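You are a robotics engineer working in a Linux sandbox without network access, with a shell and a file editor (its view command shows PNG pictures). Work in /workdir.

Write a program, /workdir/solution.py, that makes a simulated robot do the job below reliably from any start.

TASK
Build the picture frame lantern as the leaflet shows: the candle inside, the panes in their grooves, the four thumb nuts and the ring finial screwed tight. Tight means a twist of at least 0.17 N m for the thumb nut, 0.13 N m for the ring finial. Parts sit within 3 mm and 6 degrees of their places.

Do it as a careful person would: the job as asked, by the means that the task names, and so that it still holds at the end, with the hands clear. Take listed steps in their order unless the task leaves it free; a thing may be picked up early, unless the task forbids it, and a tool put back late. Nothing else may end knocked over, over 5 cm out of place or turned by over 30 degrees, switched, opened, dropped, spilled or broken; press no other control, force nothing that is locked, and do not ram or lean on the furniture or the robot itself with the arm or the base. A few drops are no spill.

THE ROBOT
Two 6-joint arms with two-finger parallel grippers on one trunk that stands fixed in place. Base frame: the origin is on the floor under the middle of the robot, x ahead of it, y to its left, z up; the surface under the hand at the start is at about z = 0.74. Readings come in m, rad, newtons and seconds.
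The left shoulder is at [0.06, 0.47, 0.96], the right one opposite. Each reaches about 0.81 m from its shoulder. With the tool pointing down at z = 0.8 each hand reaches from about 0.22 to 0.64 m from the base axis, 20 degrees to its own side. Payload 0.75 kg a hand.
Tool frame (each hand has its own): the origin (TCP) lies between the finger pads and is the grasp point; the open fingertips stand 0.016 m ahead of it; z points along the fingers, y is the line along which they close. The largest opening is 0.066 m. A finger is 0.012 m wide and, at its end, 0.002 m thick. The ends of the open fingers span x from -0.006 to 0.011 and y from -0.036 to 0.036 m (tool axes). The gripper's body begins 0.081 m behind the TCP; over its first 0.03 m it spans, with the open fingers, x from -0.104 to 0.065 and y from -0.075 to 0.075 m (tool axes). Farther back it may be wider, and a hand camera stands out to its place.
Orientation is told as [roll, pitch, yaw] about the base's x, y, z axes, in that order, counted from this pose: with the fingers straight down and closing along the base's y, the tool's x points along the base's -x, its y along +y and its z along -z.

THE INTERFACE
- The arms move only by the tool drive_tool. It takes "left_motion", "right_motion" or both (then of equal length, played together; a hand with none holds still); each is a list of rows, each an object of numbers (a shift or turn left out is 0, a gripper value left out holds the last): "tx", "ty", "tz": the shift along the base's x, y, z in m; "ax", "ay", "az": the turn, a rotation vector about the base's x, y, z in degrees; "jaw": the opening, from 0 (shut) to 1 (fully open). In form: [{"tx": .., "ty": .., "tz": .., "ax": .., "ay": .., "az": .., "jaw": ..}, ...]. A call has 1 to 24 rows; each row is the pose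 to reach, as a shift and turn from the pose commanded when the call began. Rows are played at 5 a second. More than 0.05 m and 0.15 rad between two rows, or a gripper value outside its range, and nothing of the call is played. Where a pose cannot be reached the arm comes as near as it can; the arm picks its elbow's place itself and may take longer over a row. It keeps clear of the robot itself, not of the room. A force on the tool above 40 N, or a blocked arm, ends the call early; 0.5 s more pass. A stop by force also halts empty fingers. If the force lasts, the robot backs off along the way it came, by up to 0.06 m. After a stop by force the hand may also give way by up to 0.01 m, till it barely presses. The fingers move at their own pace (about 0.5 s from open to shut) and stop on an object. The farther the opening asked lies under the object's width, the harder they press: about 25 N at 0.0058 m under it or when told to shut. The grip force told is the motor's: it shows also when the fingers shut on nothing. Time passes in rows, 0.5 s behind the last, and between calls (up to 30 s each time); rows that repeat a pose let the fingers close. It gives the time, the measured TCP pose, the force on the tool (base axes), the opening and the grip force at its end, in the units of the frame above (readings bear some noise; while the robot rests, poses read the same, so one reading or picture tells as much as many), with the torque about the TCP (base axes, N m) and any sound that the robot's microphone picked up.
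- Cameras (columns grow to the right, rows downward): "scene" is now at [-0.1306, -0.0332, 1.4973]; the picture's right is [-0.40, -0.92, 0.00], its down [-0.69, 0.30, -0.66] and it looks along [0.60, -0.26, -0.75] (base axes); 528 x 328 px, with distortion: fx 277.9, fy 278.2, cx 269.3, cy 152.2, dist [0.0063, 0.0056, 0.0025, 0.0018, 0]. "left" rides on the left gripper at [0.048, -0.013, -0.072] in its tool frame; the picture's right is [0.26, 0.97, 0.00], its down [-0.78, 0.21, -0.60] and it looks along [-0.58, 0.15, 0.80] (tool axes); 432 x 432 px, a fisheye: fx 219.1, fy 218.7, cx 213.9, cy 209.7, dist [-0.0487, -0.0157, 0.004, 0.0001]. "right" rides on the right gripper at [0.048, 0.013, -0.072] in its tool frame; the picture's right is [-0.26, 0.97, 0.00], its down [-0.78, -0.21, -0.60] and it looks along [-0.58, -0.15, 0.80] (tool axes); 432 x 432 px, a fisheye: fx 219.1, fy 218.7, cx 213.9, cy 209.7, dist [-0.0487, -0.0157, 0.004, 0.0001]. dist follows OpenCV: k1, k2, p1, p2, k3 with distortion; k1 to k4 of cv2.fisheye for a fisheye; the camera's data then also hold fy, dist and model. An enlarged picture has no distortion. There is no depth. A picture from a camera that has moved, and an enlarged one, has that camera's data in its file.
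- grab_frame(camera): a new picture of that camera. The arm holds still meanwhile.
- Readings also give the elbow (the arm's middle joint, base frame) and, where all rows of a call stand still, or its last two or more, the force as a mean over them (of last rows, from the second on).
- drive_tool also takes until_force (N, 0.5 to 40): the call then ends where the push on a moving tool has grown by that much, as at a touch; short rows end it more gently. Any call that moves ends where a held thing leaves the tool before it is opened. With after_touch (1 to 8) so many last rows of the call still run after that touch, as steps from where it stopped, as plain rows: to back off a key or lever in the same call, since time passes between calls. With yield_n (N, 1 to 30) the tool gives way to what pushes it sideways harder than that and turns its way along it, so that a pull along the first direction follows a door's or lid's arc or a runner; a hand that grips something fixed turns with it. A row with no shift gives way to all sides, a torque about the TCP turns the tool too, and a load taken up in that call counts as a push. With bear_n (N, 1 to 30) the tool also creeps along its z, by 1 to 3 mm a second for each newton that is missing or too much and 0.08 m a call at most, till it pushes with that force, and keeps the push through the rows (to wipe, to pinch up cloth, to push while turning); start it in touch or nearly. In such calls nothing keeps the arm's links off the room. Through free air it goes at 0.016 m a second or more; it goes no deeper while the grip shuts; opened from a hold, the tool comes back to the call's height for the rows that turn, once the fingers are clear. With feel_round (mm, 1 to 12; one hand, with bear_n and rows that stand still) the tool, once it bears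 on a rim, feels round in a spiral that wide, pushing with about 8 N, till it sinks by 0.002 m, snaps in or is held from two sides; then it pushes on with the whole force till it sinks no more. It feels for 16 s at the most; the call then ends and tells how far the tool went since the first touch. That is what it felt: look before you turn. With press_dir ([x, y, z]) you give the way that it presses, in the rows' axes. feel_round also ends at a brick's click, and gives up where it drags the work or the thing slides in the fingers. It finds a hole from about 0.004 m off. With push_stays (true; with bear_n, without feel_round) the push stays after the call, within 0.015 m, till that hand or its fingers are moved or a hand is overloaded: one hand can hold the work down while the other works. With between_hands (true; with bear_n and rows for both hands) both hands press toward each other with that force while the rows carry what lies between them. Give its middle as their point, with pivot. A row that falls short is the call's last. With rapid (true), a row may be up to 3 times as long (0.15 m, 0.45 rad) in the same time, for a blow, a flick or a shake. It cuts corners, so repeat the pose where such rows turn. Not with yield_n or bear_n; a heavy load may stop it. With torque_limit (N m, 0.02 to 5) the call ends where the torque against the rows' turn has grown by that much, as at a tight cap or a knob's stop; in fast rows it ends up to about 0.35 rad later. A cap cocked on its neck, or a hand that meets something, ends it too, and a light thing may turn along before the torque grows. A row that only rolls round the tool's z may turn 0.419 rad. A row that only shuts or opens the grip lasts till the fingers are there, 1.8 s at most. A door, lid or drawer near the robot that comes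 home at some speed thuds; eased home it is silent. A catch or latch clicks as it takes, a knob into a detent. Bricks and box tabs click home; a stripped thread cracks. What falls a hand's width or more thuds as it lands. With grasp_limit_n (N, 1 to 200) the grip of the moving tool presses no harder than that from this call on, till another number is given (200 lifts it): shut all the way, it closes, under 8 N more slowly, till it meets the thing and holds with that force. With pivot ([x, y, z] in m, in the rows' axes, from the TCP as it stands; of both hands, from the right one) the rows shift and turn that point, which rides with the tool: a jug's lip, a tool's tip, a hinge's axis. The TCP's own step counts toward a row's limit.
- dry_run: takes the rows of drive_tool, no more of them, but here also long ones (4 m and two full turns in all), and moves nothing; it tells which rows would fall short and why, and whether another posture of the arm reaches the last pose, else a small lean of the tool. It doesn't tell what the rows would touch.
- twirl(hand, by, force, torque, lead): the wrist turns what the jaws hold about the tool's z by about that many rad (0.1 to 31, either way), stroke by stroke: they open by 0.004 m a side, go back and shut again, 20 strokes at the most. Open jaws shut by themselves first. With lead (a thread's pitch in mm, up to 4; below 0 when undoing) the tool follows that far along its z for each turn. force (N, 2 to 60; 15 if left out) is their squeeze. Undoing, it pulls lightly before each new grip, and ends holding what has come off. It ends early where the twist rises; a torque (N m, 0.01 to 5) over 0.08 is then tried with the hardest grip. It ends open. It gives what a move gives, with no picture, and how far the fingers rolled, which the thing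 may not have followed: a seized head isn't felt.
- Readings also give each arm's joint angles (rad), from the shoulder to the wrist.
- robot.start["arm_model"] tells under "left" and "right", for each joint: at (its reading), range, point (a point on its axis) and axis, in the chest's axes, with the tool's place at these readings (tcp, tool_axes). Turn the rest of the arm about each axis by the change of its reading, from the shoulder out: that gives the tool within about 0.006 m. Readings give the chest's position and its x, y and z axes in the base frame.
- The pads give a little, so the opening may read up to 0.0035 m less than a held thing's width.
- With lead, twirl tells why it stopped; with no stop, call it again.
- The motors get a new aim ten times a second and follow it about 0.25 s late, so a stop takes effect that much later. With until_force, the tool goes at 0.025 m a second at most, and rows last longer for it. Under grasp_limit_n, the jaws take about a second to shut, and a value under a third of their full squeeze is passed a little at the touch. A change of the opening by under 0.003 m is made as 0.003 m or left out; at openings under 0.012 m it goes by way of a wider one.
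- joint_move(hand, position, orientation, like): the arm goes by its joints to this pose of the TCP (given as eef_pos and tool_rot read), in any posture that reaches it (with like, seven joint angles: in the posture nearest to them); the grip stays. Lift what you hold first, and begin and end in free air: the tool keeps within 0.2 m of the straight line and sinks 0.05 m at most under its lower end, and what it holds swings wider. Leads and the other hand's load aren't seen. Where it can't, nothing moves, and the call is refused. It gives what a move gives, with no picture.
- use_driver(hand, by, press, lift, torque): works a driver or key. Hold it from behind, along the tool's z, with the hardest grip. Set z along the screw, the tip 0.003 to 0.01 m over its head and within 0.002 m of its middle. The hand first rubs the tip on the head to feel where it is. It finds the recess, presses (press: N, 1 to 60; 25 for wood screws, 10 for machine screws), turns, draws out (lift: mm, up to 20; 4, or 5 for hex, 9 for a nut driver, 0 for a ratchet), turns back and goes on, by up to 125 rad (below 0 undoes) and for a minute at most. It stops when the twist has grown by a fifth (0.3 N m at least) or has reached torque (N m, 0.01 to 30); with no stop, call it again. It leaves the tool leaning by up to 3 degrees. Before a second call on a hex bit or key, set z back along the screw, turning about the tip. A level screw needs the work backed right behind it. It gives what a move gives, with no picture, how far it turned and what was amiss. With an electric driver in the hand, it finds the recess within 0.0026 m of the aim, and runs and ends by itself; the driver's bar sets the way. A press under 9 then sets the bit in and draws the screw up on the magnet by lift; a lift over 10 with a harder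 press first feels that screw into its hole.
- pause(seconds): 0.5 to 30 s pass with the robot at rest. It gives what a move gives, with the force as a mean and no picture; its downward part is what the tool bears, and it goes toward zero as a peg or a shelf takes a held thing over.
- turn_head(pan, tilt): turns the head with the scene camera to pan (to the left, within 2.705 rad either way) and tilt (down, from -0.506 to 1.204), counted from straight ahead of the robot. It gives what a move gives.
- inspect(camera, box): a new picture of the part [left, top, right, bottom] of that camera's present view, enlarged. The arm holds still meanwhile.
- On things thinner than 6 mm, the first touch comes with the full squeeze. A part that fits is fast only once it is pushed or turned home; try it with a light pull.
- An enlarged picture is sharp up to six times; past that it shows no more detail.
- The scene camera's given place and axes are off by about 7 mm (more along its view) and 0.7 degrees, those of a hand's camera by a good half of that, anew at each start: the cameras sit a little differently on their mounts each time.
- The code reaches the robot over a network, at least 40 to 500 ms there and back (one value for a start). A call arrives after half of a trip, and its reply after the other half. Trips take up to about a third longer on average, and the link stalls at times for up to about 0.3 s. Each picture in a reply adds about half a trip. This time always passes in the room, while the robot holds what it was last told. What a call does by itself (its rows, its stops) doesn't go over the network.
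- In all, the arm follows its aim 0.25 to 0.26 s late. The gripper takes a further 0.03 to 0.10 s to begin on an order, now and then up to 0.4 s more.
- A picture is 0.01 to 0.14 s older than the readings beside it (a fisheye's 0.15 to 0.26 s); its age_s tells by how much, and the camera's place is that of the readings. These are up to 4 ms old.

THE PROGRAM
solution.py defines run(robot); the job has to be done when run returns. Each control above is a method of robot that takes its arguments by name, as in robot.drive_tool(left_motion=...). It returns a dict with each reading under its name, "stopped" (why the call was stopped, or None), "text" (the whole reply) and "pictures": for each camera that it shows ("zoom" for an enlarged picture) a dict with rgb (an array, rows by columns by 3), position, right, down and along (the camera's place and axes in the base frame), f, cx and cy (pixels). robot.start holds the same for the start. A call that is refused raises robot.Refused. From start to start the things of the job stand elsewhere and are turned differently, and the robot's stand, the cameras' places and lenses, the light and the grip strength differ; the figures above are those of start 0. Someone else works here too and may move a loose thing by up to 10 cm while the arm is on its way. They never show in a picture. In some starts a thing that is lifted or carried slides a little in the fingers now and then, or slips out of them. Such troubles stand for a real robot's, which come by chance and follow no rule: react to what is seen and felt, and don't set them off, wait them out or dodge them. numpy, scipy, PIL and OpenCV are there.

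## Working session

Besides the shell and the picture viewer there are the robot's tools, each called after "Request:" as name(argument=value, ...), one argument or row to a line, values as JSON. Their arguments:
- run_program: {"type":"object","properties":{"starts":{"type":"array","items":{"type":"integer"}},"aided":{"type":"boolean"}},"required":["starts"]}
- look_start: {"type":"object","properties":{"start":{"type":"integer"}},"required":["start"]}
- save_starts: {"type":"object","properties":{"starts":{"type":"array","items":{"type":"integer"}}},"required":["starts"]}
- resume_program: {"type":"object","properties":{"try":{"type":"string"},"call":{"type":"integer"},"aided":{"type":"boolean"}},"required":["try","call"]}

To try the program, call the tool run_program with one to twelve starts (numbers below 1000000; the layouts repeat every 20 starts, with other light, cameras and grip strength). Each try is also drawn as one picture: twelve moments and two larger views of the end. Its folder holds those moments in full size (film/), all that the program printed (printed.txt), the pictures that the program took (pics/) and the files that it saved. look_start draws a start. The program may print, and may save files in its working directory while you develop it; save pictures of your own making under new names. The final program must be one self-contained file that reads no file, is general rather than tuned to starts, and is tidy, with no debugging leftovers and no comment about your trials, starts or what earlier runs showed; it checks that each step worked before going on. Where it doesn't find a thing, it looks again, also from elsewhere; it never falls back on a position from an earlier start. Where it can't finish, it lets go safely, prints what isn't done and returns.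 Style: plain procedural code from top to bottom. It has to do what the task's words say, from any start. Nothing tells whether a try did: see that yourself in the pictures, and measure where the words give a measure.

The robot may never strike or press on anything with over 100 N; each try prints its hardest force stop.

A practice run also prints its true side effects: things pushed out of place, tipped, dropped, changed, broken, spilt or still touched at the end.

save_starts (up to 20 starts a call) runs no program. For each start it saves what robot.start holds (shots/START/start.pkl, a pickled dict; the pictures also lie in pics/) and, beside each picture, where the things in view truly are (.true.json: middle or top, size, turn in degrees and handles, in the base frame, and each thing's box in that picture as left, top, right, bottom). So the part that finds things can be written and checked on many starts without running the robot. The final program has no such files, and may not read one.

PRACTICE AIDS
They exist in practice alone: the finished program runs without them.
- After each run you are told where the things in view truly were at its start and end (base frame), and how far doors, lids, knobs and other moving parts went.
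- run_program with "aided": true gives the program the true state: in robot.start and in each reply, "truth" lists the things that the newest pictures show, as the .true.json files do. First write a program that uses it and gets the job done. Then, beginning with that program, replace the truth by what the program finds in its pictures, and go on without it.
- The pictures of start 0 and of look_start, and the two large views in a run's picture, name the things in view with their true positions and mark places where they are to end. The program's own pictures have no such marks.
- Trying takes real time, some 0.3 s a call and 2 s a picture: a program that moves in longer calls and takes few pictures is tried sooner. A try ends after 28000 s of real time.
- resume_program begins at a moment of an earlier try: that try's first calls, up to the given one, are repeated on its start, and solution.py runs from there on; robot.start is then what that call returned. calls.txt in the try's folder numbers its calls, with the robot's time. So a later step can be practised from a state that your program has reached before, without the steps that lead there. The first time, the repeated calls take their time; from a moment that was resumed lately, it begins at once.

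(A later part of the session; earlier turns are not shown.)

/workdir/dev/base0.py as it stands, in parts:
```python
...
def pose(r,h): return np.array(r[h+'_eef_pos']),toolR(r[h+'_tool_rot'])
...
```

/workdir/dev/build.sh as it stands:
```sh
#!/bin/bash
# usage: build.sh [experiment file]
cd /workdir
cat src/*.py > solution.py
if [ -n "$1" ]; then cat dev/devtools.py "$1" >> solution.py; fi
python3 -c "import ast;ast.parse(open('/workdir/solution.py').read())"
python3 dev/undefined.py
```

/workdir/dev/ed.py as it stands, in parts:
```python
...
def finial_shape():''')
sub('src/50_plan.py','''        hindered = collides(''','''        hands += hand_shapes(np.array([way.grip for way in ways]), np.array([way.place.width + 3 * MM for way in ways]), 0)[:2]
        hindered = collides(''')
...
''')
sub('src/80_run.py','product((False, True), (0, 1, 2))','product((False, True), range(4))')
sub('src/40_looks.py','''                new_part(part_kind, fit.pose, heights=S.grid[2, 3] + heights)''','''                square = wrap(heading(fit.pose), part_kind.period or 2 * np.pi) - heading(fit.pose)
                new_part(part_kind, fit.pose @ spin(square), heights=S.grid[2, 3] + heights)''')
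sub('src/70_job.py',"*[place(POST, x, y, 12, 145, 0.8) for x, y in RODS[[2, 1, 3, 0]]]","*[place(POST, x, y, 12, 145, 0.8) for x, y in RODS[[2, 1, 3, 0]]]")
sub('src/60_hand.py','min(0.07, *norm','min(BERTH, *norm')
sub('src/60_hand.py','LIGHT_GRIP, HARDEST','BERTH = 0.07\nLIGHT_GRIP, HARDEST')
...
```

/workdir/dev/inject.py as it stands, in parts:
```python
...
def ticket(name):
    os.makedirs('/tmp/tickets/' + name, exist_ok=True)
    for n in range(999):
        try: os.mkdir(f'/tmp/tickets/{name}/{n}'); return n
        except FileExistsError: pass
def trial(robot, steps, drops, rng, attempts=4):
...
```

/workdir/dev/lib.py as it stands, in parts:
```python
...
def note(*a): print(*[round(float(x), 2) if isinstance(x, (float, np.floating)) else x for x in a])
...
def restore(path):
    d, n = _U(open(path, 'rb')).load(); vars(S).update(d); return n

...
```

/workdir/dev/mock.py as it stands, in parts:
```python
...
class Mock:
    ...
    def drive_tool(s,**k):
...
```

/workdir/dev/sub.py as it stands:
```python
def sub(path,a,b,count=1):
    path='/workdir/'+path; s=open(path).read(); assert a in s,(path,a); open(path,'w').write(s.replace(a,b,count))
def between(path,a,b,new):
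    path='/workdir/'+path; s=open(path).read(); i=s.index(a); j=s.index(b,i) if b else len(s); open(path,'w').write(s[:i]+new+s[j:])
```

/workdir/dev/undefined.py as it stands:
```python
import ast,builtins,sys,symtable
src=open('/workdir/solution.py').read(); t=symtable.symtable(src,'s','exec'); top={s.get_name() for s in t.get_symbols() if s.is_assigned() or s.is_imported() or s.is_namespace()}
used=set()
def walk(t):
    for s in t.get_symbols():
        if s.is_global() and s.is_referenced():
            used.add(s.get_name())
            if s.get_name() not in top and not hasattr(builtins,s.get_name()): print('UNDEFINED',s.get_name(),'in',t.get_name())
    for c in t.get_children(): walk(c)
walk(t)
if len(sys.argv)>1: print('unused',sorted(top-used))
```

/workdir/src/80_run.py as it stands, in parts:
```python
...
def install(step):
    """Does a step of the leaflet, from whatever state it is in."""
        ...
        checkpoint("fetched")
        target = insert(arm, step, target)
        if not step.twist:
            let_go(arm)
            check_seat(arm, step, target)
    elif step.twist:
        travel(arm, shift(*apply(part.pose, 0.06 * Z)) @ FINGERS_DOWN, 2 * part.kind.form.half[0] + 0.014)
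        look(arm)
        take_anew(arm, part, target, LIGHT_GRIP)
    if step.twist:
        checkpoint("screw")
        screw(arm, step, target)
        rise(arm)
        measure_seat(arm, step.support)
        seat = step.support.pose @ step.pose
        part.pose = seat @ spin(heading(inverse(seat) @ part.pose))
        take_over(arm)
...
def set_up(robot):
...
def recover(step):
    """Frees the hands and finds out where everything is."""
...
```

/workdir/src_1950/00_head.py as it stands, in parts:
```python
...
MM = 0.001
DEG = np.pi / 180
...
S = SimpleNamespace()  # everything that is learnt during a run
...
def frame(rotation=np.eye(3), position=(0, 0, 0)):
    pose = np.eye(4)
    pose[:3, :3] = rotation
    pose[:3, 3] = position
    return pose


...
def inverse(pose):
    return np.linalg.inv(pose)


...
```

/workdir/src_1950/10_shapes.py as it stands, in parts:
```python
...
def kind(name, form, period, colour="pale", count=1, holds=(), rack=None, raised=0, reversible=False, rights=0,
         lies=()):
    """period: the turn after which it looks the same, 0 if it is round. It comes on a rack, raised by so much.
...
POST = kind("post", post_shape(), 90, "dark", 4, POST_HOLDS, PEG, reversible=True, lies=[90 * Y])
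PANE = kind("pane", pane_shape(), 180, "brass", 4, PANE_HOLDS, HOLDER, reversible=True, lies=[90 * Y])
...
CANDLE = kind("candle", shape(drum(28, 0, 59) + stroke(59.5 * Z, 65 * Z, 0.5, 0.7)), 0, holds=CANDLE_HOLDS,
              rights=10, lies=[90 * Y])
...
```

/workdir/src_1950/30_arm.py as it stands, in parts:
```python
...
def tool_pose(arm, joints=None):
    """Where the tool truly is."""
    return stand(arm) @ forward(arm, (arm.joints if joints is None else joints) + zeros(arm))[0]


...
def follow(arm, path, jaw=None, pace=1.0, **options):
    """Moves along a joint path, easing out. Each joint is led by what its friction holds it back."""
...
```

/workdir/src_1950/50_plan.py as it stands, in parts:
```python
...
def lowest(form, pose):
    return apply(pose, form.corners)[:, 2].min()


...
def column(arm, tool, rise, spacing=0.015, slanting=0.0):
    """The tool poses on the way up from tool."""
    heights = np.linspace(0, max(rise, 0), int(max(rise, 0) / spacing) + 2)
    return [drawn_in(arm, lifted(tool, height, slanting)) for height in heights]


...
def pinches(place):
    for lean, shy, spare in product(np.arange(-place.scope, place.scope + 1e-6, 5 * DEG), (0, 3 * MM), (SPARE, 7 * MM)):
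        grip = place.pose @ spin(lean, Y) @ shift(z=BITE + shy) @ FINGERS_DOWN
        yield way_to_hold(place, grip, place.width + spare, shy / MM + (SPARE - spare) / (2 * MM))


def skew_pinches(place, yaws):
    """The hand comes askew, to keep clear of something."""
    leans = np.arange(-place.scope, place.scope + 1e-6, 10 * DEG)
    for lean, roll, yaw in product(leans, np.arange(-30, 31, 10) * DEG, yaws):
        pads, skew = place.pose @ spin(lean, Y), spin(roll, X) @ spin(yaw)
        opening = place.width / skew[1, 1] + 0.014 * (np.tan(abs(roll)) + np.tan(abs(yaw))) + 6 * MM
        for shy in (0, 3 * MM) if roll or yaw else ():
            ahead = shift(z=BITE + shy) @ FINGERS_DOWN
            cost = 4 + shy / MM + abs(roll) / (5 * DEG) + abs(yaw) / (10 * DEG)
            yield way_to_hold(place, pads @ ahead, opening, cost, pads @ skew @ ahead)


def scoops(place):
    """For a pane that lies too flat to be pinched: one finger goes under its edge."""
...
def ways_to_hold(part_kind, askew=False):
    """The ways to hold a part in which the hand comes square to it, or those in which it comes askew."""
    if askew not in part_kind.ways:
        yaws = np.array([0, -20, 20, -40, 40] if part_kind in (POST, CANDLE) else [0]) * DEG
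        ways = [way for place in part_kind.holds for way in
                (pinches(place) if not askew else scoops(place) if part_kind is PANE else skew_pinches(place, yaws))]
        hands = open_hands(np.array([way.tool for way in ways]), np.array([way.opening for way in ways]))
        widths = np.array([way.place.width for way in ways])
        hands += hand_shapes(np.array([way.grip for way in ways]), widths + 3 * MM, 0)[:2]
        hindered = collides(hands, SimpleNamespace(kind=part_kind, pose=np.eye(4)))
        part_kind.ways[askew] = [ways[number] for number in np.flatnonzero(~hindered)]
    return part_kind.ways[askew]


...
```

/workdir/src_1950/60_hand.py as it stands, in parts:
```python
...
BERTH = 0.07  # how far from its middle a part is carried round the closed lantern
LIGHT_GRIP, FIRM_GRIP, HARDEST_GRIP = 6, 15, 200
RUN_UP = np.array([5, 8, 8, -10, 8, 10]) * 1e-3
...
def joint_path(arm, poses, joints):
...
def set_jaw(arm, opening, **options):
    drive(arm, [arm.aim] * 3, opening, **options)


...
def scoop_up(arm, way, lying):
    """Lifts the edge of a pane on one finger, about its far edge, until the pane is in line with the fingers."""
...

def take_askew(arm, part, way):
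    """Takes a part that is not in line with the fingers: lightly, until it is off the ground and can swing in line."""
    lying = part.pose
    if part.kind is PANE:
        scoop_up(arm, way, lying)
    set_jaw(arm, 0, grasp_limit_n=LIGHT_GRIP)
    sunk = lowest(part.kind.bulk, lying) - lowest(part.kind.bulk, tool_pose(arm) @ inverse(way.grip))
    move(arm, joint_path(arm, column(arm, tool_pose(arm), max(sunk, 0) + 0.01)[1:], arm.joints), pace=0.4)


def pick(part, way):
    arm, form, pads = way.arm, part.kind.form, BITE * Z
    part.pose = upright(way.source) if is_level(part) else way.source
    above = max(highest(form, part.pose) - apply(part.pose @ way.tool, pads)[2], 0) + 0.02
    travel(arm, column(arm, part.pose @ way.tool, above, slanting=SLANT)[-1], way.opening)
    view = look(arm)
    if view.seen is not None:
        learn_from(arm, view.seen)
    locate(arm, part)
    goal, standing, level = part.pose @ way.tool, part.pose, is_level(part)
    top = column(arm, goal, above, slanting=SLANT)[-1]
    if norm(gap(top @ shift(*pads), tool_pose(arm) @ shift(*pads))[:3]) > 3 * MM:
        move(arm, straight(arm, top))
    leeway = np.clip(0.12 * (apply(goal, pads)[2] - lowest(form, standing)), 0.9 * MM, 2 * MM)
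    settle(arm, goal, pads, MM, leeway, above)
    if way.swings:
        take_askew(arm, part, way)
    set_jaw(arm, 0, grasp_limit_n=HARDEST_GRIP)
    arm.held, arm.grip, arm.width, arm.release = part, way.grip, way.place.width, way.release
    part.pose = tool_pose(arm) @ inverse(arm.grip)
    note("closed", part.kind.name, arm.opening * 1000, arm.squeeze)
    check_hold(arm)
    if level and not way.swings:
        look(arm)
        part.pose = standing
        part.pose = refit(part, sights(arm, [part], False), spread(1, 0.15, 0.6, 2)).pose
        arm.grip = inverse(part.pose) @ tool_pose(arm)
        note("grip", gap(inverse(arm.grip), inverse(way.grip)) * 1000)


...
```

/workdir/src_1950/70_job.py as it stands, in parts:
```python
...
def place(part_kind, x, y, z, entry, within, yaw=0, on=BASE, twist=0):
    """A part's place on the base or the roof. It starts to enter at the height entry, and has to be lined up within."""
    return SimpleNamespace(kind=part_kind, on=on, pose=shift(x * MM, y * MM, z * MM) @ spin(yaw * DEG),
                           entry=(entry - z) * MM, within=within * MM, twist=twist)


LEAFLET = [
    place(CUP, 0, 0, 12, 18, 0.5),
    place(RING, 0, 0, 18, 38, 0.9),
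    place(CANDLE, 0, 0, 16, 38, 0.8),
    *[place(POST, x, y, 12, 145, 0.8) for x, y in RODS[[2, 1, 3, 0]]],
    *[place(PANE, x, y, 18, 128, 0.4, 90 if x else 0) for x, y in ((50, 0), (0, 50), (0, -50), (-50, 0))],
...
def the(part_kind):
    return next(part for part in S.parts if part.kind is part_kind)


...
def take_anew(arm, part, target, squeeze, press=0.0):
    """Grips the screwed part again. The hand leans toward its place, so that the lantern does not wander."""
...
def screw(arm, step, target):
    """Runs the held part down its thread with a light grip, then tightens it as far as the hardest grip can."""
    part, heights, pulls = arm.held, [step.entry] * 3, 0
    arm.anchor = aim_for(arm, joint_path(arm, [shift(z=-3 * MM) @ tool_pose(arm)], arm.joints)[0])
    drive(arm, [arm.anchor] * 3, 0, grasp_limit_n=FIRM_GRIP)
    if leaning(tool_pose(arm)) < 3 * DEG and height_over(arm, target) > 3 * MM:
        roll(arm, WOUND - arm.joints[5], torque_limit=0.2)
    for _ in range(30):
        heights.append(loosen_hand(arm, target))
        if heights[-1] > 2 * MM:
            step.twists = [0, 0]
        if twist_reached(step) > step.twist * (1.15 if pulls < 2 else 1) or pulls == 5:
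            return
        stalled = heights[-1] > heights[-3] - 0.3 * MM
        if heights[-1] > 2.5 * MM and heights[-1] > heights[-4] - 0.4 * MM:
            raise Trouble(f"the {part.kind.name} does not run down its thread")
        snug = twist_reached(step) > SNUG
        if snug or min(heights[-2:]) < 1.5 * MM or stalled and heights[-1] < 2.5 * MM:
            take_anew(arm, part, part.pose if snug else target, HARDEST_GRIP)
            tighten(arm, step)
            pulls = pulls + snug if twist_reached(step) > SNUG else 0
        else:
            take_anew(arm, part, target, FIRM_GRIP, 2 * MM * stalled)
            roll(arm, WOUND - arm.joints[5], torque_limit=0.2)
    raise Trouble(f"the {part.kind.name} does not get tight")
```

View /tmp/v.png

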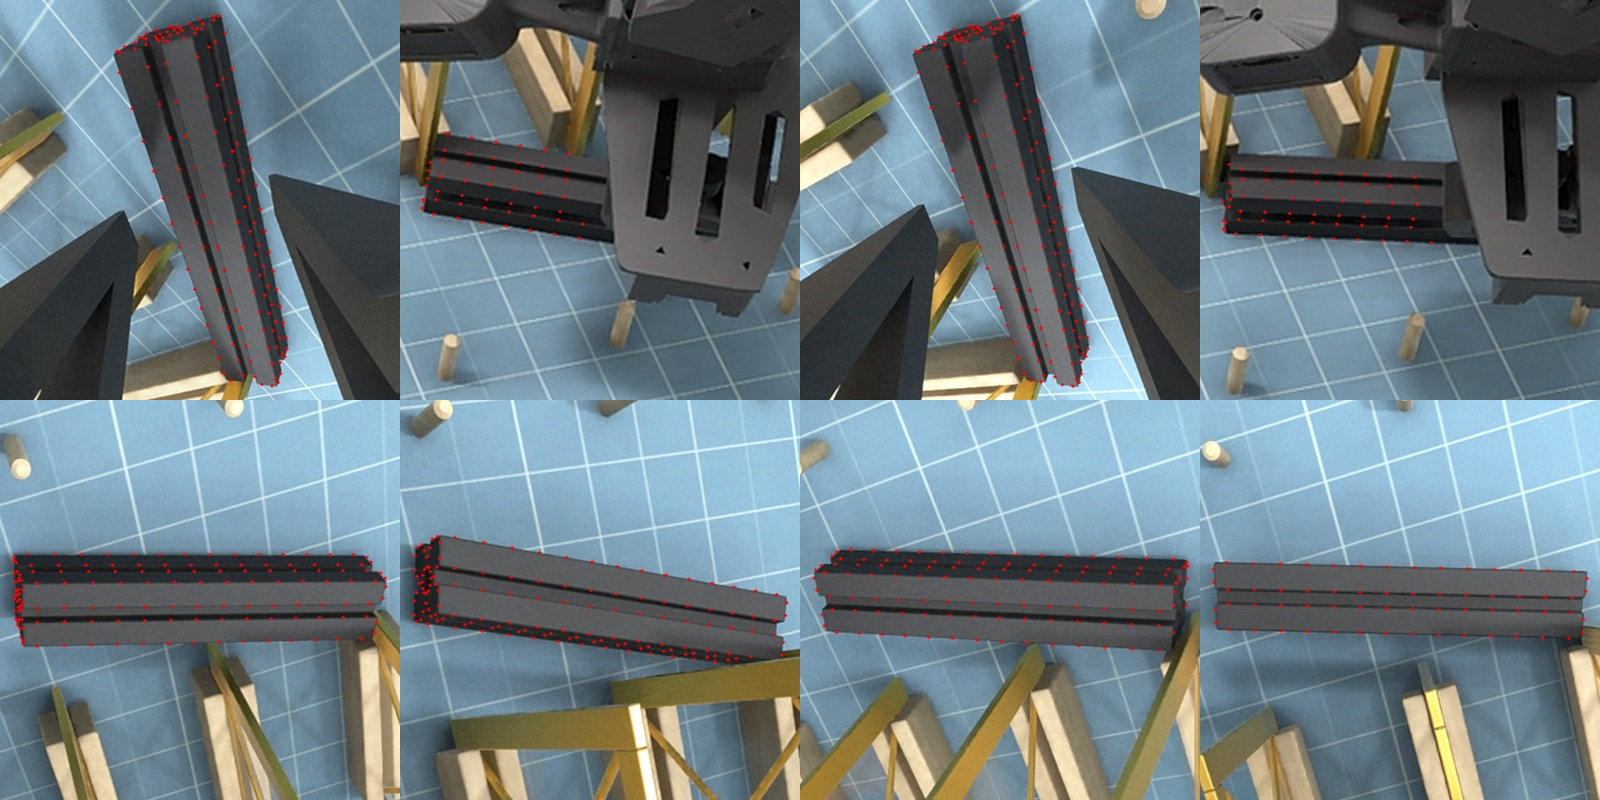

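```bash
cd /workdir; cat > solution.py <<'EOF'
def run(robot):
    def go(tag, rows, **k):
        r = robot.drive_tool(right_motion=rows, **k)
        print(tag, r['stopped'], r['right_grip_width'], r['right_finger_force'], r['right_ft_force'], r['right_eef_pos'])
    go('close', [{'jaw': 0}] * 3, grasp_limit_n=200)
    go('lift', [{'tz': z} for z in (0.0125, 0.016, 0.019, 0.0196, 0.0196)])
    go('lift', [{'tz': z} for z in (0.005, 0.01, 0.015, 0.02, 0.02)])
EOF
```

```text
(no output)
```

Request:
resume_program(
  try="046_start85",
  call=400,
)

```text
start 85: the program ran to its end; ended at 662 s after 3 calls; force stops 0; side effects: ln post2 is still touched; picture: runs/048_start85/film.png
truly, at the start (base frame, m): candle cup middle [0.353, 0.108, 0.759], turned -90.0 degrees; beaded ring middle [0.383, 0.008, 0.761], turned -90.0 degrees; unlit candle middle [0.353, 0.188, 0.776], turned -90.0 degrees; grooved post middle [0.368, -0.297, 0.804], turned -90.0 degrees; framed pane middle [0.488, -0.316, 0.8], turned 0.0 degrees; grooved post middle [0.368, -0.357, 0.804], turned -90.0 degrees; framed pane middle [0.488, -0.371, 0.8], turned 0.0 degrees; grooved post middle [0.368, -0.417, 0.804], turned -90.0 degrees; framed pane middle [0.488, -0.426, 0.8], turned 0.0 degrees; grooved post middle [0.368, -0.477, 0.804], turned -90.0 degrees; framed pane middle [0.488, -0.481, 0.8], turned 0.0 degrees; lantern crown plate middle [0.478, 0.158, 0.762], turned -90.0 degrees; lantern roof middle [0.498, 0.008, 0.781], turned -90.0 degrees; round hood middle [0.288, 0.008, 0.752], turned -90.0 degrees; thumb nut middle [0.283, -0.297, 0.754], turned -90.0 degrees; thumb nut middle [0.283, -0.357, 0.754], turned -90.0 degrees
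truly, at the end (base frame, m): candle cup middle [0.434, -0.163, 0.771], turned -89.0 degrees; beaded ring middle [0.434, -0.162, 0.769], turned -100.0 degrees; unlit candle middle [0.434, -0.164, 0.792], turned -88.0 degrees; grooved post middle [0.484, -0.112, 0.816], turned -90.0 degrees; framed pane middle [0.49, -0.317, 0.8], turned -1.0 degrees; grooved post middle [0.486, -0.212, 0.816], turned -89.0 degrees; framed pane middle [0.488, -0.372, 0.8], turned 0.0 degrees; grooved post middle [0.416, -0.37, 0.792], turned 153.0 degrees; framed pane middle [0.487, -0.428, 0.8], turned 0.0 degrees; grooved post middle [0.367, -0.476, 0.804], turned -90.0 degrees; framed pane middle [0.487, -0.483, 0.8], turned 0.0 degrees; lantern crown plate middle [0.478, 0.158, 0.762], turned -90.0 degrees; lantern roof middle [0.498, 0.008, 0.781], turned -90.0 degrees; round hood middle [0.288, 0.009, 0.752], turned -90.0 degrees; thumb nut middle [0.283, -0.296, 0.754], turned -90.0 degrees; thumb nut middle [0.283, -0.356, 0.754], turned -90.0 degrees
close None 0.0192 33.1 [-3.3, 0.1, 2.3] [0.407, -0.3873, 0.7684]
lift None 0.0192 33.1 [0.9, 0.4, -1.8] [0.4049, -0.3891, 0.7819]
lift None 0.0192 32.8 [-0.6, 0.3, -4.0] [0.4046, -0.3893, 0.8011]
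```

```bash
cd /workdir; grep -l askew runs/03[489]*/log.txt runs/04*/log.txt | while read f; do grep -A12 "askew" $f | grep "askew\|closed\|TROUBLE" | grep -A1 "askew" | grep -v '^--' | cut -c1-150 | sed "s|^|$(echo $f | cut -c6-16) |" | grep -v "sits askew"; done | grep -v 046_start85 | head -40
```

```text
039_start58 [569 1033s] RELAY post right 25.35 askew [  0.   0. 108.] [ 0.47 -0.28  0.75] yaw -168.63 90.46 lean 41.09 50.0 tilt 89.9 0.0 open 28.78
039_start58 [579 1062s] closed post 20.4 8.0
039_start59 [560 980s] RELAY post right 22.04 askew [  0.   0. 108.] [ 0.38 -0.25  0.74] yaw 121.36 90.45 lean 40.79 50.0 tilt 89.57 0.0 open 28.78
039_start59 [569 1004s] closed post 19.7 6.2
039_start59 [677 1174s] RELAY post right 18.86 askew [ 0.  0. 62.] [ 0.37 -0.25  0.74] yaw -101.81 90.45 lean 41.0 50.0 tilt 89.86 0.0 open 28.78
039_start59 [684 1194s] closed post 19.7 6.7
039_start59 [780 1362s] PLAN pane right 16.2 askew [ 18.   0. 100.] [ 0.47 -0.16  0.76] yaw -175.83 -89.23 lean 31.4 15.0 tilt 49.07 0.0 open 14.56
039_start59 [790 1386s] closed pane 5.7 7.7
039_start59 [1038 1787s] RELAY pane right 18.88 askew [-35.   0. 100.] [ 0.47 -0.31  0.74] yaw -35.7 0.58 lean 41.73 0.0 tilt 89.71 0.0 open 25.97
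039_start59 [1047 1807s] closed pane 15.7 6.0
039_start59 [1089 1885s] PLAN pane right 15.94 askew [-18.   0. 100.] [ 0.42 -0.21  0.76] yaw -37.13 0.83 lean 35.54 0.0 tilt 83.74 0.0 open 25.97
039_start59 [1096 1900s] closed pane 17.0 6.9
039_start59 [1190 2053s] PLAN pane right 16.91 askew [  0.   0. 100.] [ 0.37 -0.16  0.76] yaw 108.35 -89.16 lean 37.58 0.0 tilt 85.08 0.0 open 25.97
039_start59 [1199 2074s] closed pane 15.8 4.7
```

```bash
cd /workdir; cat > solution.py <<'EOF'
def run(robot):
    def go(tag, rows, **k):
        r = robot.drive_tool(right_motion=rows, **k)
        print(tag, r['stopped'], r['right_grip_width'], r['right_finger_force'], r['right_ft_force'], r['right_eef_pos'])
    go('light', [{'jaw': 0}] * 3, grasp_limit_n=6)
    go('hard', [{'jaw': 0}] * 3, grasp_limit_n=200)
    go('wait', [{}] * 3)
    go('lift', [{'tz': z} for z in (0.0125, 0.016, 0.019, 0.0196, 0.0196)])
    go('wider', [{'jaw': 0.25}] * 2)
    go('hard', [{'jaw': 0}] * 3, grasp_limit_n=200)
    go('lift', [{'tz': z} for z in (0.005, 0.01, 0.015, 0.02, 0.02)])
EOF
grep -A6 "closed post 20.4" runs/039_start58/log.txt | cut -c1-200; grep " roll " runs/046_start82/log.txt | head -3 | cut -c1-200
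```

```text
[579 1062s] closed post 20.4 8.0
[581 1066s] carry post [134.1  133.85 133.71 133.6  134.69 141.67 150.03 151.22 157.54 158.46 152.   154.72 143.81 143.58 137.33 136.21]
[585 1080s] look [ 0.84 -0.23  0.65  0.44 -0.4   0.27] 2246 0.28
[587 1080s] in hand post [0.57 0.82] 220 [  3.35   4.15  -1.32  51.   -33.71  -2.43]
[589 1080s] in hand post [0.58 0.79] 220 [-0.08 -0.25 -0.03 -1.29  0.59  0.1 ]
[595 1099s] PLAN post right 0.48  [ 0.  0. 62.] [ 0.39 -0.11  0.76] yaw 90.52 0.41 lean 0.0 0.0 tilt 0.0 0.0 open 36.0
[598 1106s] look [ 0.08  0.26  0.14  0.09 -0.4   0.4 ] 4111 0.09
[541 822s] roll 5.5 True 2.89 [ 0.   -0.03  0.07] [-2.8 -1.3 -0.1] 20.8 17.7 [ 484.87 -118.9   897.91]
[543 826s] roll -5.49 True -2.59 [-0.04  0.07 -0.01] [1.1 0.8 0.2] 35.7 0.1 [ 485.42 -118.26  897.74]
[547 833s] roll 5.5 True 2.89 [ 0.02 -0.04  0.07] [-1.4 -0.8 -1.1] 21.2 12.3 [ 485.61 -118.93  900.34]
```

Request:
resume_program(
  try="046_start85",
  call=400,
)

```text
start 85: the program ran to its end; ended at 666 s after 7 calls; force stops 0; side effects: ln post2 is still touched; picture: runs/049_start85/film.png
truly, at the start (base frame, m): candle cup middle [0.353, 0.108, 0.759], turned -90.0 degrees; beaded ring middle [0.383, 0.008, 0.761], turned -90.0 degrees; unlit candle middle [0.353, 0.188, 0.776], turned -90.0 degrees; grooved post middle [0.368, -0.297, 0.804], turned -90.0 degrees; framed pane middle [0.488, -0.316, 0.8], turned 0.0 degrees; grooved post middle [0.368, -0.357, 0.804], turned -90.0 degrees; framed pane middle [0.488, -0.371, 0.8], turned 0.0 degrees; grooved post middle [0.368, -0.417, 0.804], turned -90.0 degrees; framed pane middle [0.488, -0.426, 0.8], turned 0.0 degrees; grooved post middle [0.368, -0.477, 0.804], turned -90.0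 degrees; framed pane middle [0.488, -0.481, 0.8], turned 0.0 degrees; lantern crown plate middle [0.478, 0.158, 0.762], turned -90.0 degrees; lantern roof middle [0.498, 0.008, 0.781], turned -90.0 degrees; round hood middle [0.288, 0.008, 0.752], turned -90.0 degrees; thumb nut middle [0.283, -0.297, 0.754], turned -90.0 degrees; thumb nut middle [0.283, -0.357, 0.754], turned -90.0 degrees
truly, at the end (base frame, m): candle cup middle [0.434, -0.163, 0.771], turned -89.0 degrees; beaded ring middle [0.434, -0.162, 0.769], turned -100.0 degrees; unlit candle middle [0.434, -0.164, 0.792], turned -88.0 degrees; grooved post middle [0.484, -0.112, 0.816], turned -90.0 degrees; framed pane middle [0.489, -0.317, 0.8], turned 0.0 degrees; grooved post middle [0.486, -0.212, 0.816], turned -89.0 degrees; framed pane middle [0.488, -0.372, 0.8], turned 0.0 degrees; grooved post middle [0.415, -0.372, 0.792], turned 155.0 degrees; framed pane middle [0.488, -0.428, 0.8], turned 0.0 degrees; grooved post middle [0.367, -0.476, 0.804], turned -90.0 degrees; framed pane middle [0.487, -0.483, 0.8], turned 0.0 degrees; lantern crown plate middle [0.478, 0.158, 0.762], turned -90.0 degrees; lantern roof middle [0.498, 0.008, 0.781], turned -90.0 degrees; round hood middle [0.288, 0.009, 0.752], turned -90.0 degrees; thumb nut middle [0.283, -0.296, 0.754], turned -90.0 degrees; thumb nut middle [0.283, -0.356, 0.754], turned -90.0 degrees
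light None 0.0236 6.0 [-1.5, 1.3, 3.0] [0.4092, -0.3872, 0.7689]
hard None 0.0223 30.2 [-2.7, 0.3, 8.5] [0.4089, -0.3873, 0.7692]
wait None 0.0222 29.9 [-4.2, 0.3, 6.0] [0.4089, -0.3873, 0.7693]
lift None 0.0193 33.3 [0.1, 1.1, -2.1] [0.4057, -0.3889, 0.7821]
wider None 0.0194 20.1 [0.9, 0.4, -1.7] [0.4059, -0.3889, 0.7824]
hard None 0.0193 33.3 [0.6, 0.4, -1.7] [0.4061, -0.3888, 0.7826]
lift None 0.0193 33.2 [1.4, 1.0, -3.2] [0.4051, -0.3894, 0.8016]
```

```bash
cd /workdir; grep -n -A22 "^def take_askew" runs/039_start58/solution.py | head -30; grep -n -B8 -A3 '"closed"' runs/039_start58/solution.py | head -20; sed -n '575,582p' runs/039_start58/calls.txt
```

```text
1678-    goal, standing, level = part.pose @ way.tool, part.pose, is_level(part)
1679-    top = column(arm, goal, above, slanting=SLANT)[-1]
1680-    if norm(gap(top @ shift(*pads), tool_pose(arm) @ shift(*pads))[:3]) > 3 * MM:
1681-        move(arm, straight(arm, top))
1682-    settle(arm, goal, pads, MM, np.clip(0.12 * (apply(goal, pads)[2] - lowest(form, standing)), 0.9 * MM, 2 * MM), above)
1683-    set_jaw(arm, 0, grasp_limit_n=LIGHT_GRIP if way.swings else HARDEST_GRIP)
1684-    arm.held, arm.grip, arm.width, arm.release = part, way.grip, way.place.width, way.release
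1685-    part.pose = tool_pose(arm) @ inverse(arm.grip)
1686:    note("closed", part.kind.name, arm.opening * 1000, arm.squeeze)
1687-    if way.swings:
1688-        swing_up(arm, standing)
1689-    check_hold(arm)
575 1053.4 s inspect
576 1055.3 s drive_tool
577 1058.1 s drive_tool
578 1060.1 s drive_tool
579 1062.2 s drive_tool
580 1064.1 s drive_tool
581 1065.6 s drive_tool
582 1071.4 s drive_tool
```

```bash
cd /workdir/dev; python3 - <<'EOF'
from sub import *
between('src/60_hand.py','def take_askew(','def pick(','''def take_askew(arm, part, way):
    """Takes a part that is not in line with the fingers, and lifts it until it can swing in line."""
    lying = part.pose
    if part.kind is PANE:
        scoop_up(arm, way, lying)
    set_jaw(arm, 0, grasp_limit_n=HARDEST_GRIP)
    note("askew", part.kind.name, arm.opening * 1000, arm.squeeze, arm.force)
    sunk = lowest(part.kind.bulk, lying) - lowest(part.kind.bulk, tool_pose(arm) @ inverse(way.grip))
    follow(arm, joint_path(arm, column(arm, tool_pose(arm), max(sunk, 0) + 0.01)[1:], arm.joints), pace=0.4)


''')
sub('src/60_hand.py','LIGHT_GRIP, FIRM_GRIP, HARDEST_GRIP = 6, 15, 200','FIRM_GRIP, HARDEST_GRIP = 15, 200')
sub('src/80_run.py','take_anew(arm, part, target, LIGHT_GRIP)','take_anew(arm, part, target, FIRM_GRIP)')
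sub('src/70_job.py','with a light grip, then','with a moderate grip, then')
sub('src/50_plan.py','''def skew_pinches(place, yaws):
    """The hand comes askew, to keep clear of something."""
    leans = np.arange(-place.scope, place.scope + 1e-6, 10 * DEG)
''','''def skew_pinches(part_kind, place):
    """The hand comes askew, to keep clear of something, but no finger may pass the end of a long part."""
    leans = np.arange(-place.scope, place.scope + 1e-6, 10 * DEG)
    yaws = np.array([0, -20, 20, -40, 40] if part_kind in (POST, CANDLE) else [0]) * DEG
    overhang = part_kind.form.half[2] - abs(place.pose[2, 3] - part_kind.form.middle[2]) - 4 * MM
    yaws = yaws[place.width / 2 * np.tan(abs(yaws)) <= max(overhang, 0)]
''')
sub('src/50_plan.py','''        yaws = np.array([0, -20, 20, -40, 40] if part_kind in (POST, CANDLE) else [0]) * DEG
        ways = [way for place in part_kind.holds for way in
                (pinches(place) if not askew else scoops(place) if part_kind is PANE else skew_pinches(place, yaws))]
''','''        ways = [way for place in part_kind.holds for way in (
            pinches(place) if not askew else scoops(place) if part_kind is PANE else skew_pinches(part_kind, place))]
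''')
EOF
grep -n LIGHT_GRIP ../src/*; python3 -c "
exec(open('lib.py').read())
print(POST.form.half,POST.form.middle)
for k in (POST,CANDLE): print([len(list(skew_pinches(k,p))) for p in k.holds], len(ways_to_hold(k,True)))"
cd ..; grep -B9 -A6 "TROUBLE the crown" runs/046_start88/log.txt | cut -c1-200;  grep -B4 -A1 "TROUBLE the crown" runs/046_start86/log.txt | cut -c1-200; grep "HUNT\|CONFIRM\|PLAN crown\|RELAY crown" runs/046_start8[68]/log.txt | cut -c15-250
```

```text
[0.01 0.01 0.06] [0.   0.   0.06]
[2516, 2516, 2516, 1480] 5559
[2516, 444, 2516, 1480] 5950
[524 764s] dip [ 0.15  0.46 -5.42  2.41  3.58 -1.95] [1.1 0.3 1.1]
[525 765s] lower -3.0 [ 1.08  0.55  2.63  2.78 -1.5  -1.14] [-3.3 -2.2 12.4]
[526 765s] look [ 0.71 -0.46  0.72  0.16  0.56  0.18] 3057 0.15
[528 765s] in hand crown plate [0.73 0.75] 249 [-0.19  0.08 -0.14 -1.8  39.77  0.02]
[528 765s] PLACED crown plate [ 0.61  0.72  2.36  0.79 38.81 -1.4 ]
[532 769s] fit crown plate [0.69 0.7 ] [ 0.4   0.77  2.5  -1.65 38.06 -0.85]
[534 769s] seat [0.53 0.61] [-0.34  0.15  0.01 -0.04  0.04 -1.31]
[534 769s] fit crown plate [0.69 0.71] [ 0.75  0.63  2.48 -1.44 37.91  0.49]
[534 769s] SEATED crown plate 0.7 [ 0.41  0.78  2.49 -1.51 37.94 -0.82]
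[534 769s] TROUBLE the crown plate is not seated
[552 783s] check base 0.36 [ 0.79  0.08 -0.   -1.48  2.32  1.68]
[552 783s] pushed 0.36 [ 0.77  0.06 -0.   -2.07  2.48  1.5 ]
[552 783s] check roof 0.78 [ 0.26  0.21 -0.02  0.07 -0.1  -0.1 ]
[552 783s] check hood 0.7 [ 0.13  0.13 -0.01  0.02  0.11 -0.25]
[552 783s] check ring finial 0.76 [ 0.22  0.22 -0.   -0.41  0.09  0.74]
[552 783s] check thumb nut 0.74 [ 0.33  0.05 -0.01  0.16  0.28  0.05]
[474 764s] carry crown plate [39.99 40.   40.01 40.01 40.01 37.99 38.  ]
[476 768s] look [ 0.12  0.11  0.34  0.09 -0.    0.11] 1359 0.05
[478 768s] in hand crown plate [0.89 0.84] 255 [ 0.02  0.05  0.12 -2.98 -3.73  0.84]
[479 773s] REPLY drive_tool ["left joints allow a turn about the tool's z of: [3.84, -2.094]", 'stopped in row 9 (left hand): the held thing left the tool; the commanded pose is now the measured one']
[479 773s] TROUBLE the crown plate is not in the hand
[497 788s] check base 0.59 [ 0.12 -0.05 -0.   -1.65  1.18  0.57]
86/log.txt:[464 746s] RELAY crown plate left 4.22  [ 0.  49.   6.5] [0.31 0.13 0.75] yaw -0.07 -0.05 lean 0.06 0.0 tilt 0.06 0.0 open 46.0
86/log.txt:[506 814s] HUNT crown plate [313.37 124.23 784.32] 0.8 1.03 0.98 [313.58 126.44 754.4 ] [0. 0. 1.]
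86/log.txt:[520 844s] CONFIRM crown plate [(np.float64(504.88946295753135), np.float64(0.9999998062207108)), (np.float64(357.21339084723587), np.float64(-0.9999996515232317))] [0.74 0.81 0.83 0.7  0.76] [313.88 126.69   3.89] [-0.  0.  
86/log.txt:[520 844s] PLAN crown plate right 4.29  [ 0.  49.   6.5] [ 0.43 -0.16  0.88] yaw -0.25 -0.1 lean 10.0 10.0 tilt 0.0 0.0 open 46.0
88/log.txt:[487 705s] RELAY crown plate left 4.67  [ 0.  49.   6.5] [0.32 0.11 0.77] yaw -0.04 -0.03 lean 0.05 0.0 tilt 0.05 0.0 open 46.0
88/log.txt:[505 735s] PLAN crown plate right 4.75  [ 0.  49.   6.5] [ 0.44 -0.17  0.89] yaw 0.06 -0.51 lean 10.0 10.01 tilt 0.0 0.04 open 46.0
88/log.txt:[561 813s] HUNT crown plate [ 439.84 -171.83  795.9 ] 0.76 0.41 0.68 [ 441.03 -171.16  895.99] [ 0.04 -0.    1.  ]
88/log.txt:[572 838s] CONFIRM crown plate [(np.float64(284.83882903292306), np.float64(0.9993527622010074)), (np.float64(258.3240483295426), np.float64(-0.9993551576014272))] [0.67 0.8  0.6  0.76] [ 441.71 -171.29  133.63] [ 0.04 -0.   
88/log.txt:[572 838s] PLAN crown plate right 0.21  [ 0.  49.   6.5] [ 0.44 -0.17  0.89] yaw -0.71 -0.72 lean 2.06 0.0 tilt 2.06 0.0 open 46.0
88/log.txt:[780 1158s] HUNT thumb nut [ 292.91 -420.27  795.9 ] 0.64 1.02 0.78 [ 301.21 -360.36  766.  ] [ 0.07 -0.1   0.99]
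88/log.txt:[794 1182s] CONFIRM thumb nut [(np.float64(94.05724615695344), np.float64(0.9997920538902391)), (np.float64(58.91625922590119), np.float64(-0.9998380787118589))] [0.61 0.67 0.41 0.59 0.65] [ 301.89 -361.09    6.3 ] [ 0.02 -0.
```

```bash
cd /workdir; ls runs/046_start85/cp_*hunt*; cat > dev/e2.py <<'EOF'


def ortho(p):
    l, _, r = np.linalg.svd(p[:3, :3]); return frame(l @ r, p[:3, 3])
def run(robot):
    restore('/workdir/runs/046_start85/cp_0303_hunt.pkl'); S.robot = robot
    S.balance = {k: np.ones(3, np.float32) for k in ('scene', 'left', 'right')}
    for p in S.parts: p.pose = ortho(p.pose)
    for step in LEAFLET: step.support, step.twists = the(step.on), [0, 0]
    step = LEAFLET[5]
    for attempt in range(4):
        try:
            recover(step); install(step); print('done'); break
        except Trouble as e: note('TROUBLE', e); print(e)
EOF
bash dev/build.sh dev/e2.py
```

```text
runs/046_start85/cp_0303_hunt.pkl
runs/046_start85/cp_0368_hunt.pkl
runs/046_start85/cp_0429_hunt.pkl
runs/046_start85/cp_0490_hunt.pkl
runs/046_start85/cp_0551_hunt.pkl
runs/046_start85/cp_0612_hunt.pkl
```

Request:
resume_program(
  try="046_start85",
  call=303,
)

```text
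start 85: the program ran to its end; ended at 728 s after 139 calls; force stops 0; side effects: none; picture: runs/050_start85/film.png
truly, at the start (base frame, m): candle cup middle [0.353, 0.108, 0.759], turned -90.0 degrees; beaded ring middle [0.383, 0.008, 0.761], turned -90.0 degrees; unlit candle middle [0.353, 0.188, 0.776], turned -90.0 degrees; grooved post middle [0.368, -0.297, 0.804], turned -90.0 degrees; framed pane middle [0.488, -0.316, 0.8], turned 0.0 degrees; grooved post middle [0.368, -0.357, 0.804], turned -90.0 degrees; framed pane middle [0.488, -0.371, 0.8], turned 0.0 degrees; grooved post middle [0.368, -0.417, 0.804], turned -90.0 degrees; framed pane middle [0.488, -0.426, 0.8], turned 0.0 degrees; grooved post middle [0.368, -0.477, 0.804], turned -90.0 degrees; framed pane middle [0.488, -0.481, 0.8], turned 0.0 degrees; lantern crown plate middle [0.478, 0.158, 0.762], turned -90.0 degrees; lantern roof middle [0.498, 0.008, 0.781], turned -90.0 degrees; round hood middle [0.288, 0.008, 0.752], turned -90.0 degrees; thumb nut middle [0.283, -0.297, 0.754], turned -90.0 degrees; thumb nut middle [0.283, -0.357, 0.754], turned -90.0 degrees
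truly, at the end (base frame, m): candle cup middle [0.435, -0.164, 0.771], turned -89.0 degrees; beaded ring middle [0.435, -0.163, 0.769], turned -100.0 degrees; unlit candle middle [0.435, -0.164, 0.792], turned -88.0 degrees; grooved post middle [0.485, -0.113, 0.816], turned -90.0 degrees; framed pane middle [0.489, -0.317, 0.8], turned 0.0 degrees; grooved post middle [0.486, -0.213, 0.816], turned -89.0 degrees; framed pane middle [0.488, -0.372, 0.8], turned 0.0 degrees; grooved post middle [0.385, -0.114, 0.816], turned 90.0 degrees; framed pane middle [0.488, -0.426, 0.8], turned 0.0 degrees; grooved post middle [0.368, -0.477, 0.804], turned -90.0 degrees; framed pane middle [0.488, -0.481, 0.8], turned 0.0 degrees; lantern crown plate middle [0.478, 0.158, 0.762], turned -90.0 degrees; lantern roof middle [0.498, 0.008, 0.781], turned -90.0 degrees; round hood middle [0.288, 0.008, 0.752], turned -90.0 degrees; thumb nut middle [0.283, -0.297, 0.754], turned -90.0 degrees; thumb nut middle [0.283, -0.357, 0.754], turned -90.0 degrees
done
```

```bash
cd /workdir; cat dev/inject.py dev/d1.py; for f in runs/03[48]*/log.txt runs/04[016]*/log.txt; do grep "TROUBLE" $f | cut -d']' -f2 | uniq -c | head -4 | sed 's/ *TROUBLE the//; s/  */ /g' | tr '\n' ';' | sed "s|^|$(echo $f | cut -c6-16) |"; echo; done | grep -v '^$' | cut -c1-220
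```

```text
_play = play; DROP_AT = [None]
def play(arm, aims, jaw, **options):
    """development only: opens the hand at some share of a carry into the lantern"""
    import inspect as _i
    names = [f.function for f in _i.stack(0)]
    if arm.held is not None and DROP_AT[0] is not None and 'carry' in names and 'leave' not in names:
        k, DROP_AT[0], start, rows = int(DROP_AT[0] * (len(aims) - 2)), None, forward(arm, arm.aim)[0], []
        for n, aim in enumerate((list(aims) + [aims[-1]] * 3)[:min(k + 3, 24)]):
            step = gap(forward(arm, aim)[0], start)
            rows.append(dict(zip(("tx", "ty", "tz", "ax", "ay", "az"), map(float, np.r_[step[:3], step[3:] / DEG]))))
            if n >= min(k, 21): rows[-1]['jaw'] = float(min((arm.width + 0.02) / OPEN, 1))
        command('drive_tool', **{arm.name + '_motion': rows}); arm.aim = arm.joints.copy()
        note('DROPPED', arm.held.kind.name, arm.held.pose[:3, 3] * 1000)
        lose_hold(arm)
    return _play(arm, aims, jaw, **options)
def ticket(name):
    os.makedirs('/tmp/tickets/' + name, exist_ok=True)
    for n in range(999):
        try: os.mkdir(f'/tmp/tickets/{name}/{n}'); return n
        except FileExistsError: pass
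def trial(robot, steps, drops, rng, attempts=4):
    for n in steps:
        step = LEAFLET[n]; DROP_AT[0] = rng.uniform(0.1, 0.9) if n in drops else None; t = time.time()
        for attempt in range(attempts):
            try:
                if attempt: recover(step)
                install(step); note('DONE', n, step.kind.name, attempt, round(time.time() - t)); print(n, step.kind.name, 'done', attempt)
                break
            except (Trouble, robot.Refused) as trouble:
                note('TROUBLE', trouble); checkpoint('trouble')
                if 'cannot be reached' in str(trouble) and attempt > 1: attempt = 99; print(n, step.kind.name, 'unreachable'); break
        else:
            print(n, step.kind.name, 'FAILED'); attempt = 99
        if attempt == 99:
            try:
                for arm in S.arms: free_hand(arm, step)
            except Trouble as e: note('TROUBLE', e); return
            if step.part is not None: S.parts[[p is step.part for p in S.parts].index(True)].kind = SimpleNamespace(**vars(step.kind))
        checkpoint(f'step{n + 1}')
exec(open('/workdir/dev/inject.py').read())
def run(robot):
    n = ticket('d1'); set_up(robot)
    trial(robot, range(11), range(2, 11), np.random.default_rng(n))
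034_start21  1 base is not where it was; 1 pane sits askew in the hand;
034_start22  1 pane sits askew in the hand; 6 pane is not where it was;
034_start24  1 candle cup is not where it was; 7 ring finial cannot be reached;
034_start25  1 thumb nut is not in the hand;
034_start26  1 pane sits askew in the hand; 6 pane is not where it was;
034_start27  1 pane sits askew in the hand; 6 pane is not where it was;
038_start52  1 post is not in the hand;
038_start53  1 post is not in the hand; 6 post cannot be reached;
038_start54  1 candle cup is not where it was; 1 beaded ring does not go in; 6re is no room for the beaded ring;
038_start55  3 thumb nut is not in the hand; 1 roof is not in the hand;
038_start57  2 thumb nut is not in the hand;
040_start61  1 thumb nut is not in the hand; 1 thumb nut is off its thread; 2 thumb nut is not in the hand; 3 thumb nut is off its thread;
040_start63  1 candle cup is not where it was; 4 thumb nut is off its thread;
040_start64  1 post is not in the hand; 1 crown plate is not seated;
040_start66  1 candle cup is not where it was; 1 beaded ring is not seated; 6 beaded ring is not in sight;
041_start61  1 thumb nut is not in the hand; 6 base is not where it was;
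046_start85  1 post is not in the hand; 6 right arm was stopped on its way;
046_start86  1 crown plate is not in the hand;
046_start88  1 crown plate is not seated; 1 thumb nut is not where it was;
```

```bash
cd /workdir; cat > dev/d2.py <<'EOF'
exec(open('/workdir/dev/inject.py').read())
def _keep(*a): pass
def run(robot):
    n = ticket('d2'); set_up(robot)
    trial(robot, range(19), {0, 1, 11, 12, 14, 16, 17, 18} if n % 2 == 0 else {1, 4, 6, 7, 9, 11, 15, 16, 17, 18}, np.random.default_rng(100 + n))
EOF
bash dev/build.sh dev/d2.py; rm -rf runs/044_start69/pics runs/044_start70/pics
```

```text
UNDEFINED ticket in run
UNDEFINED trial in run
```

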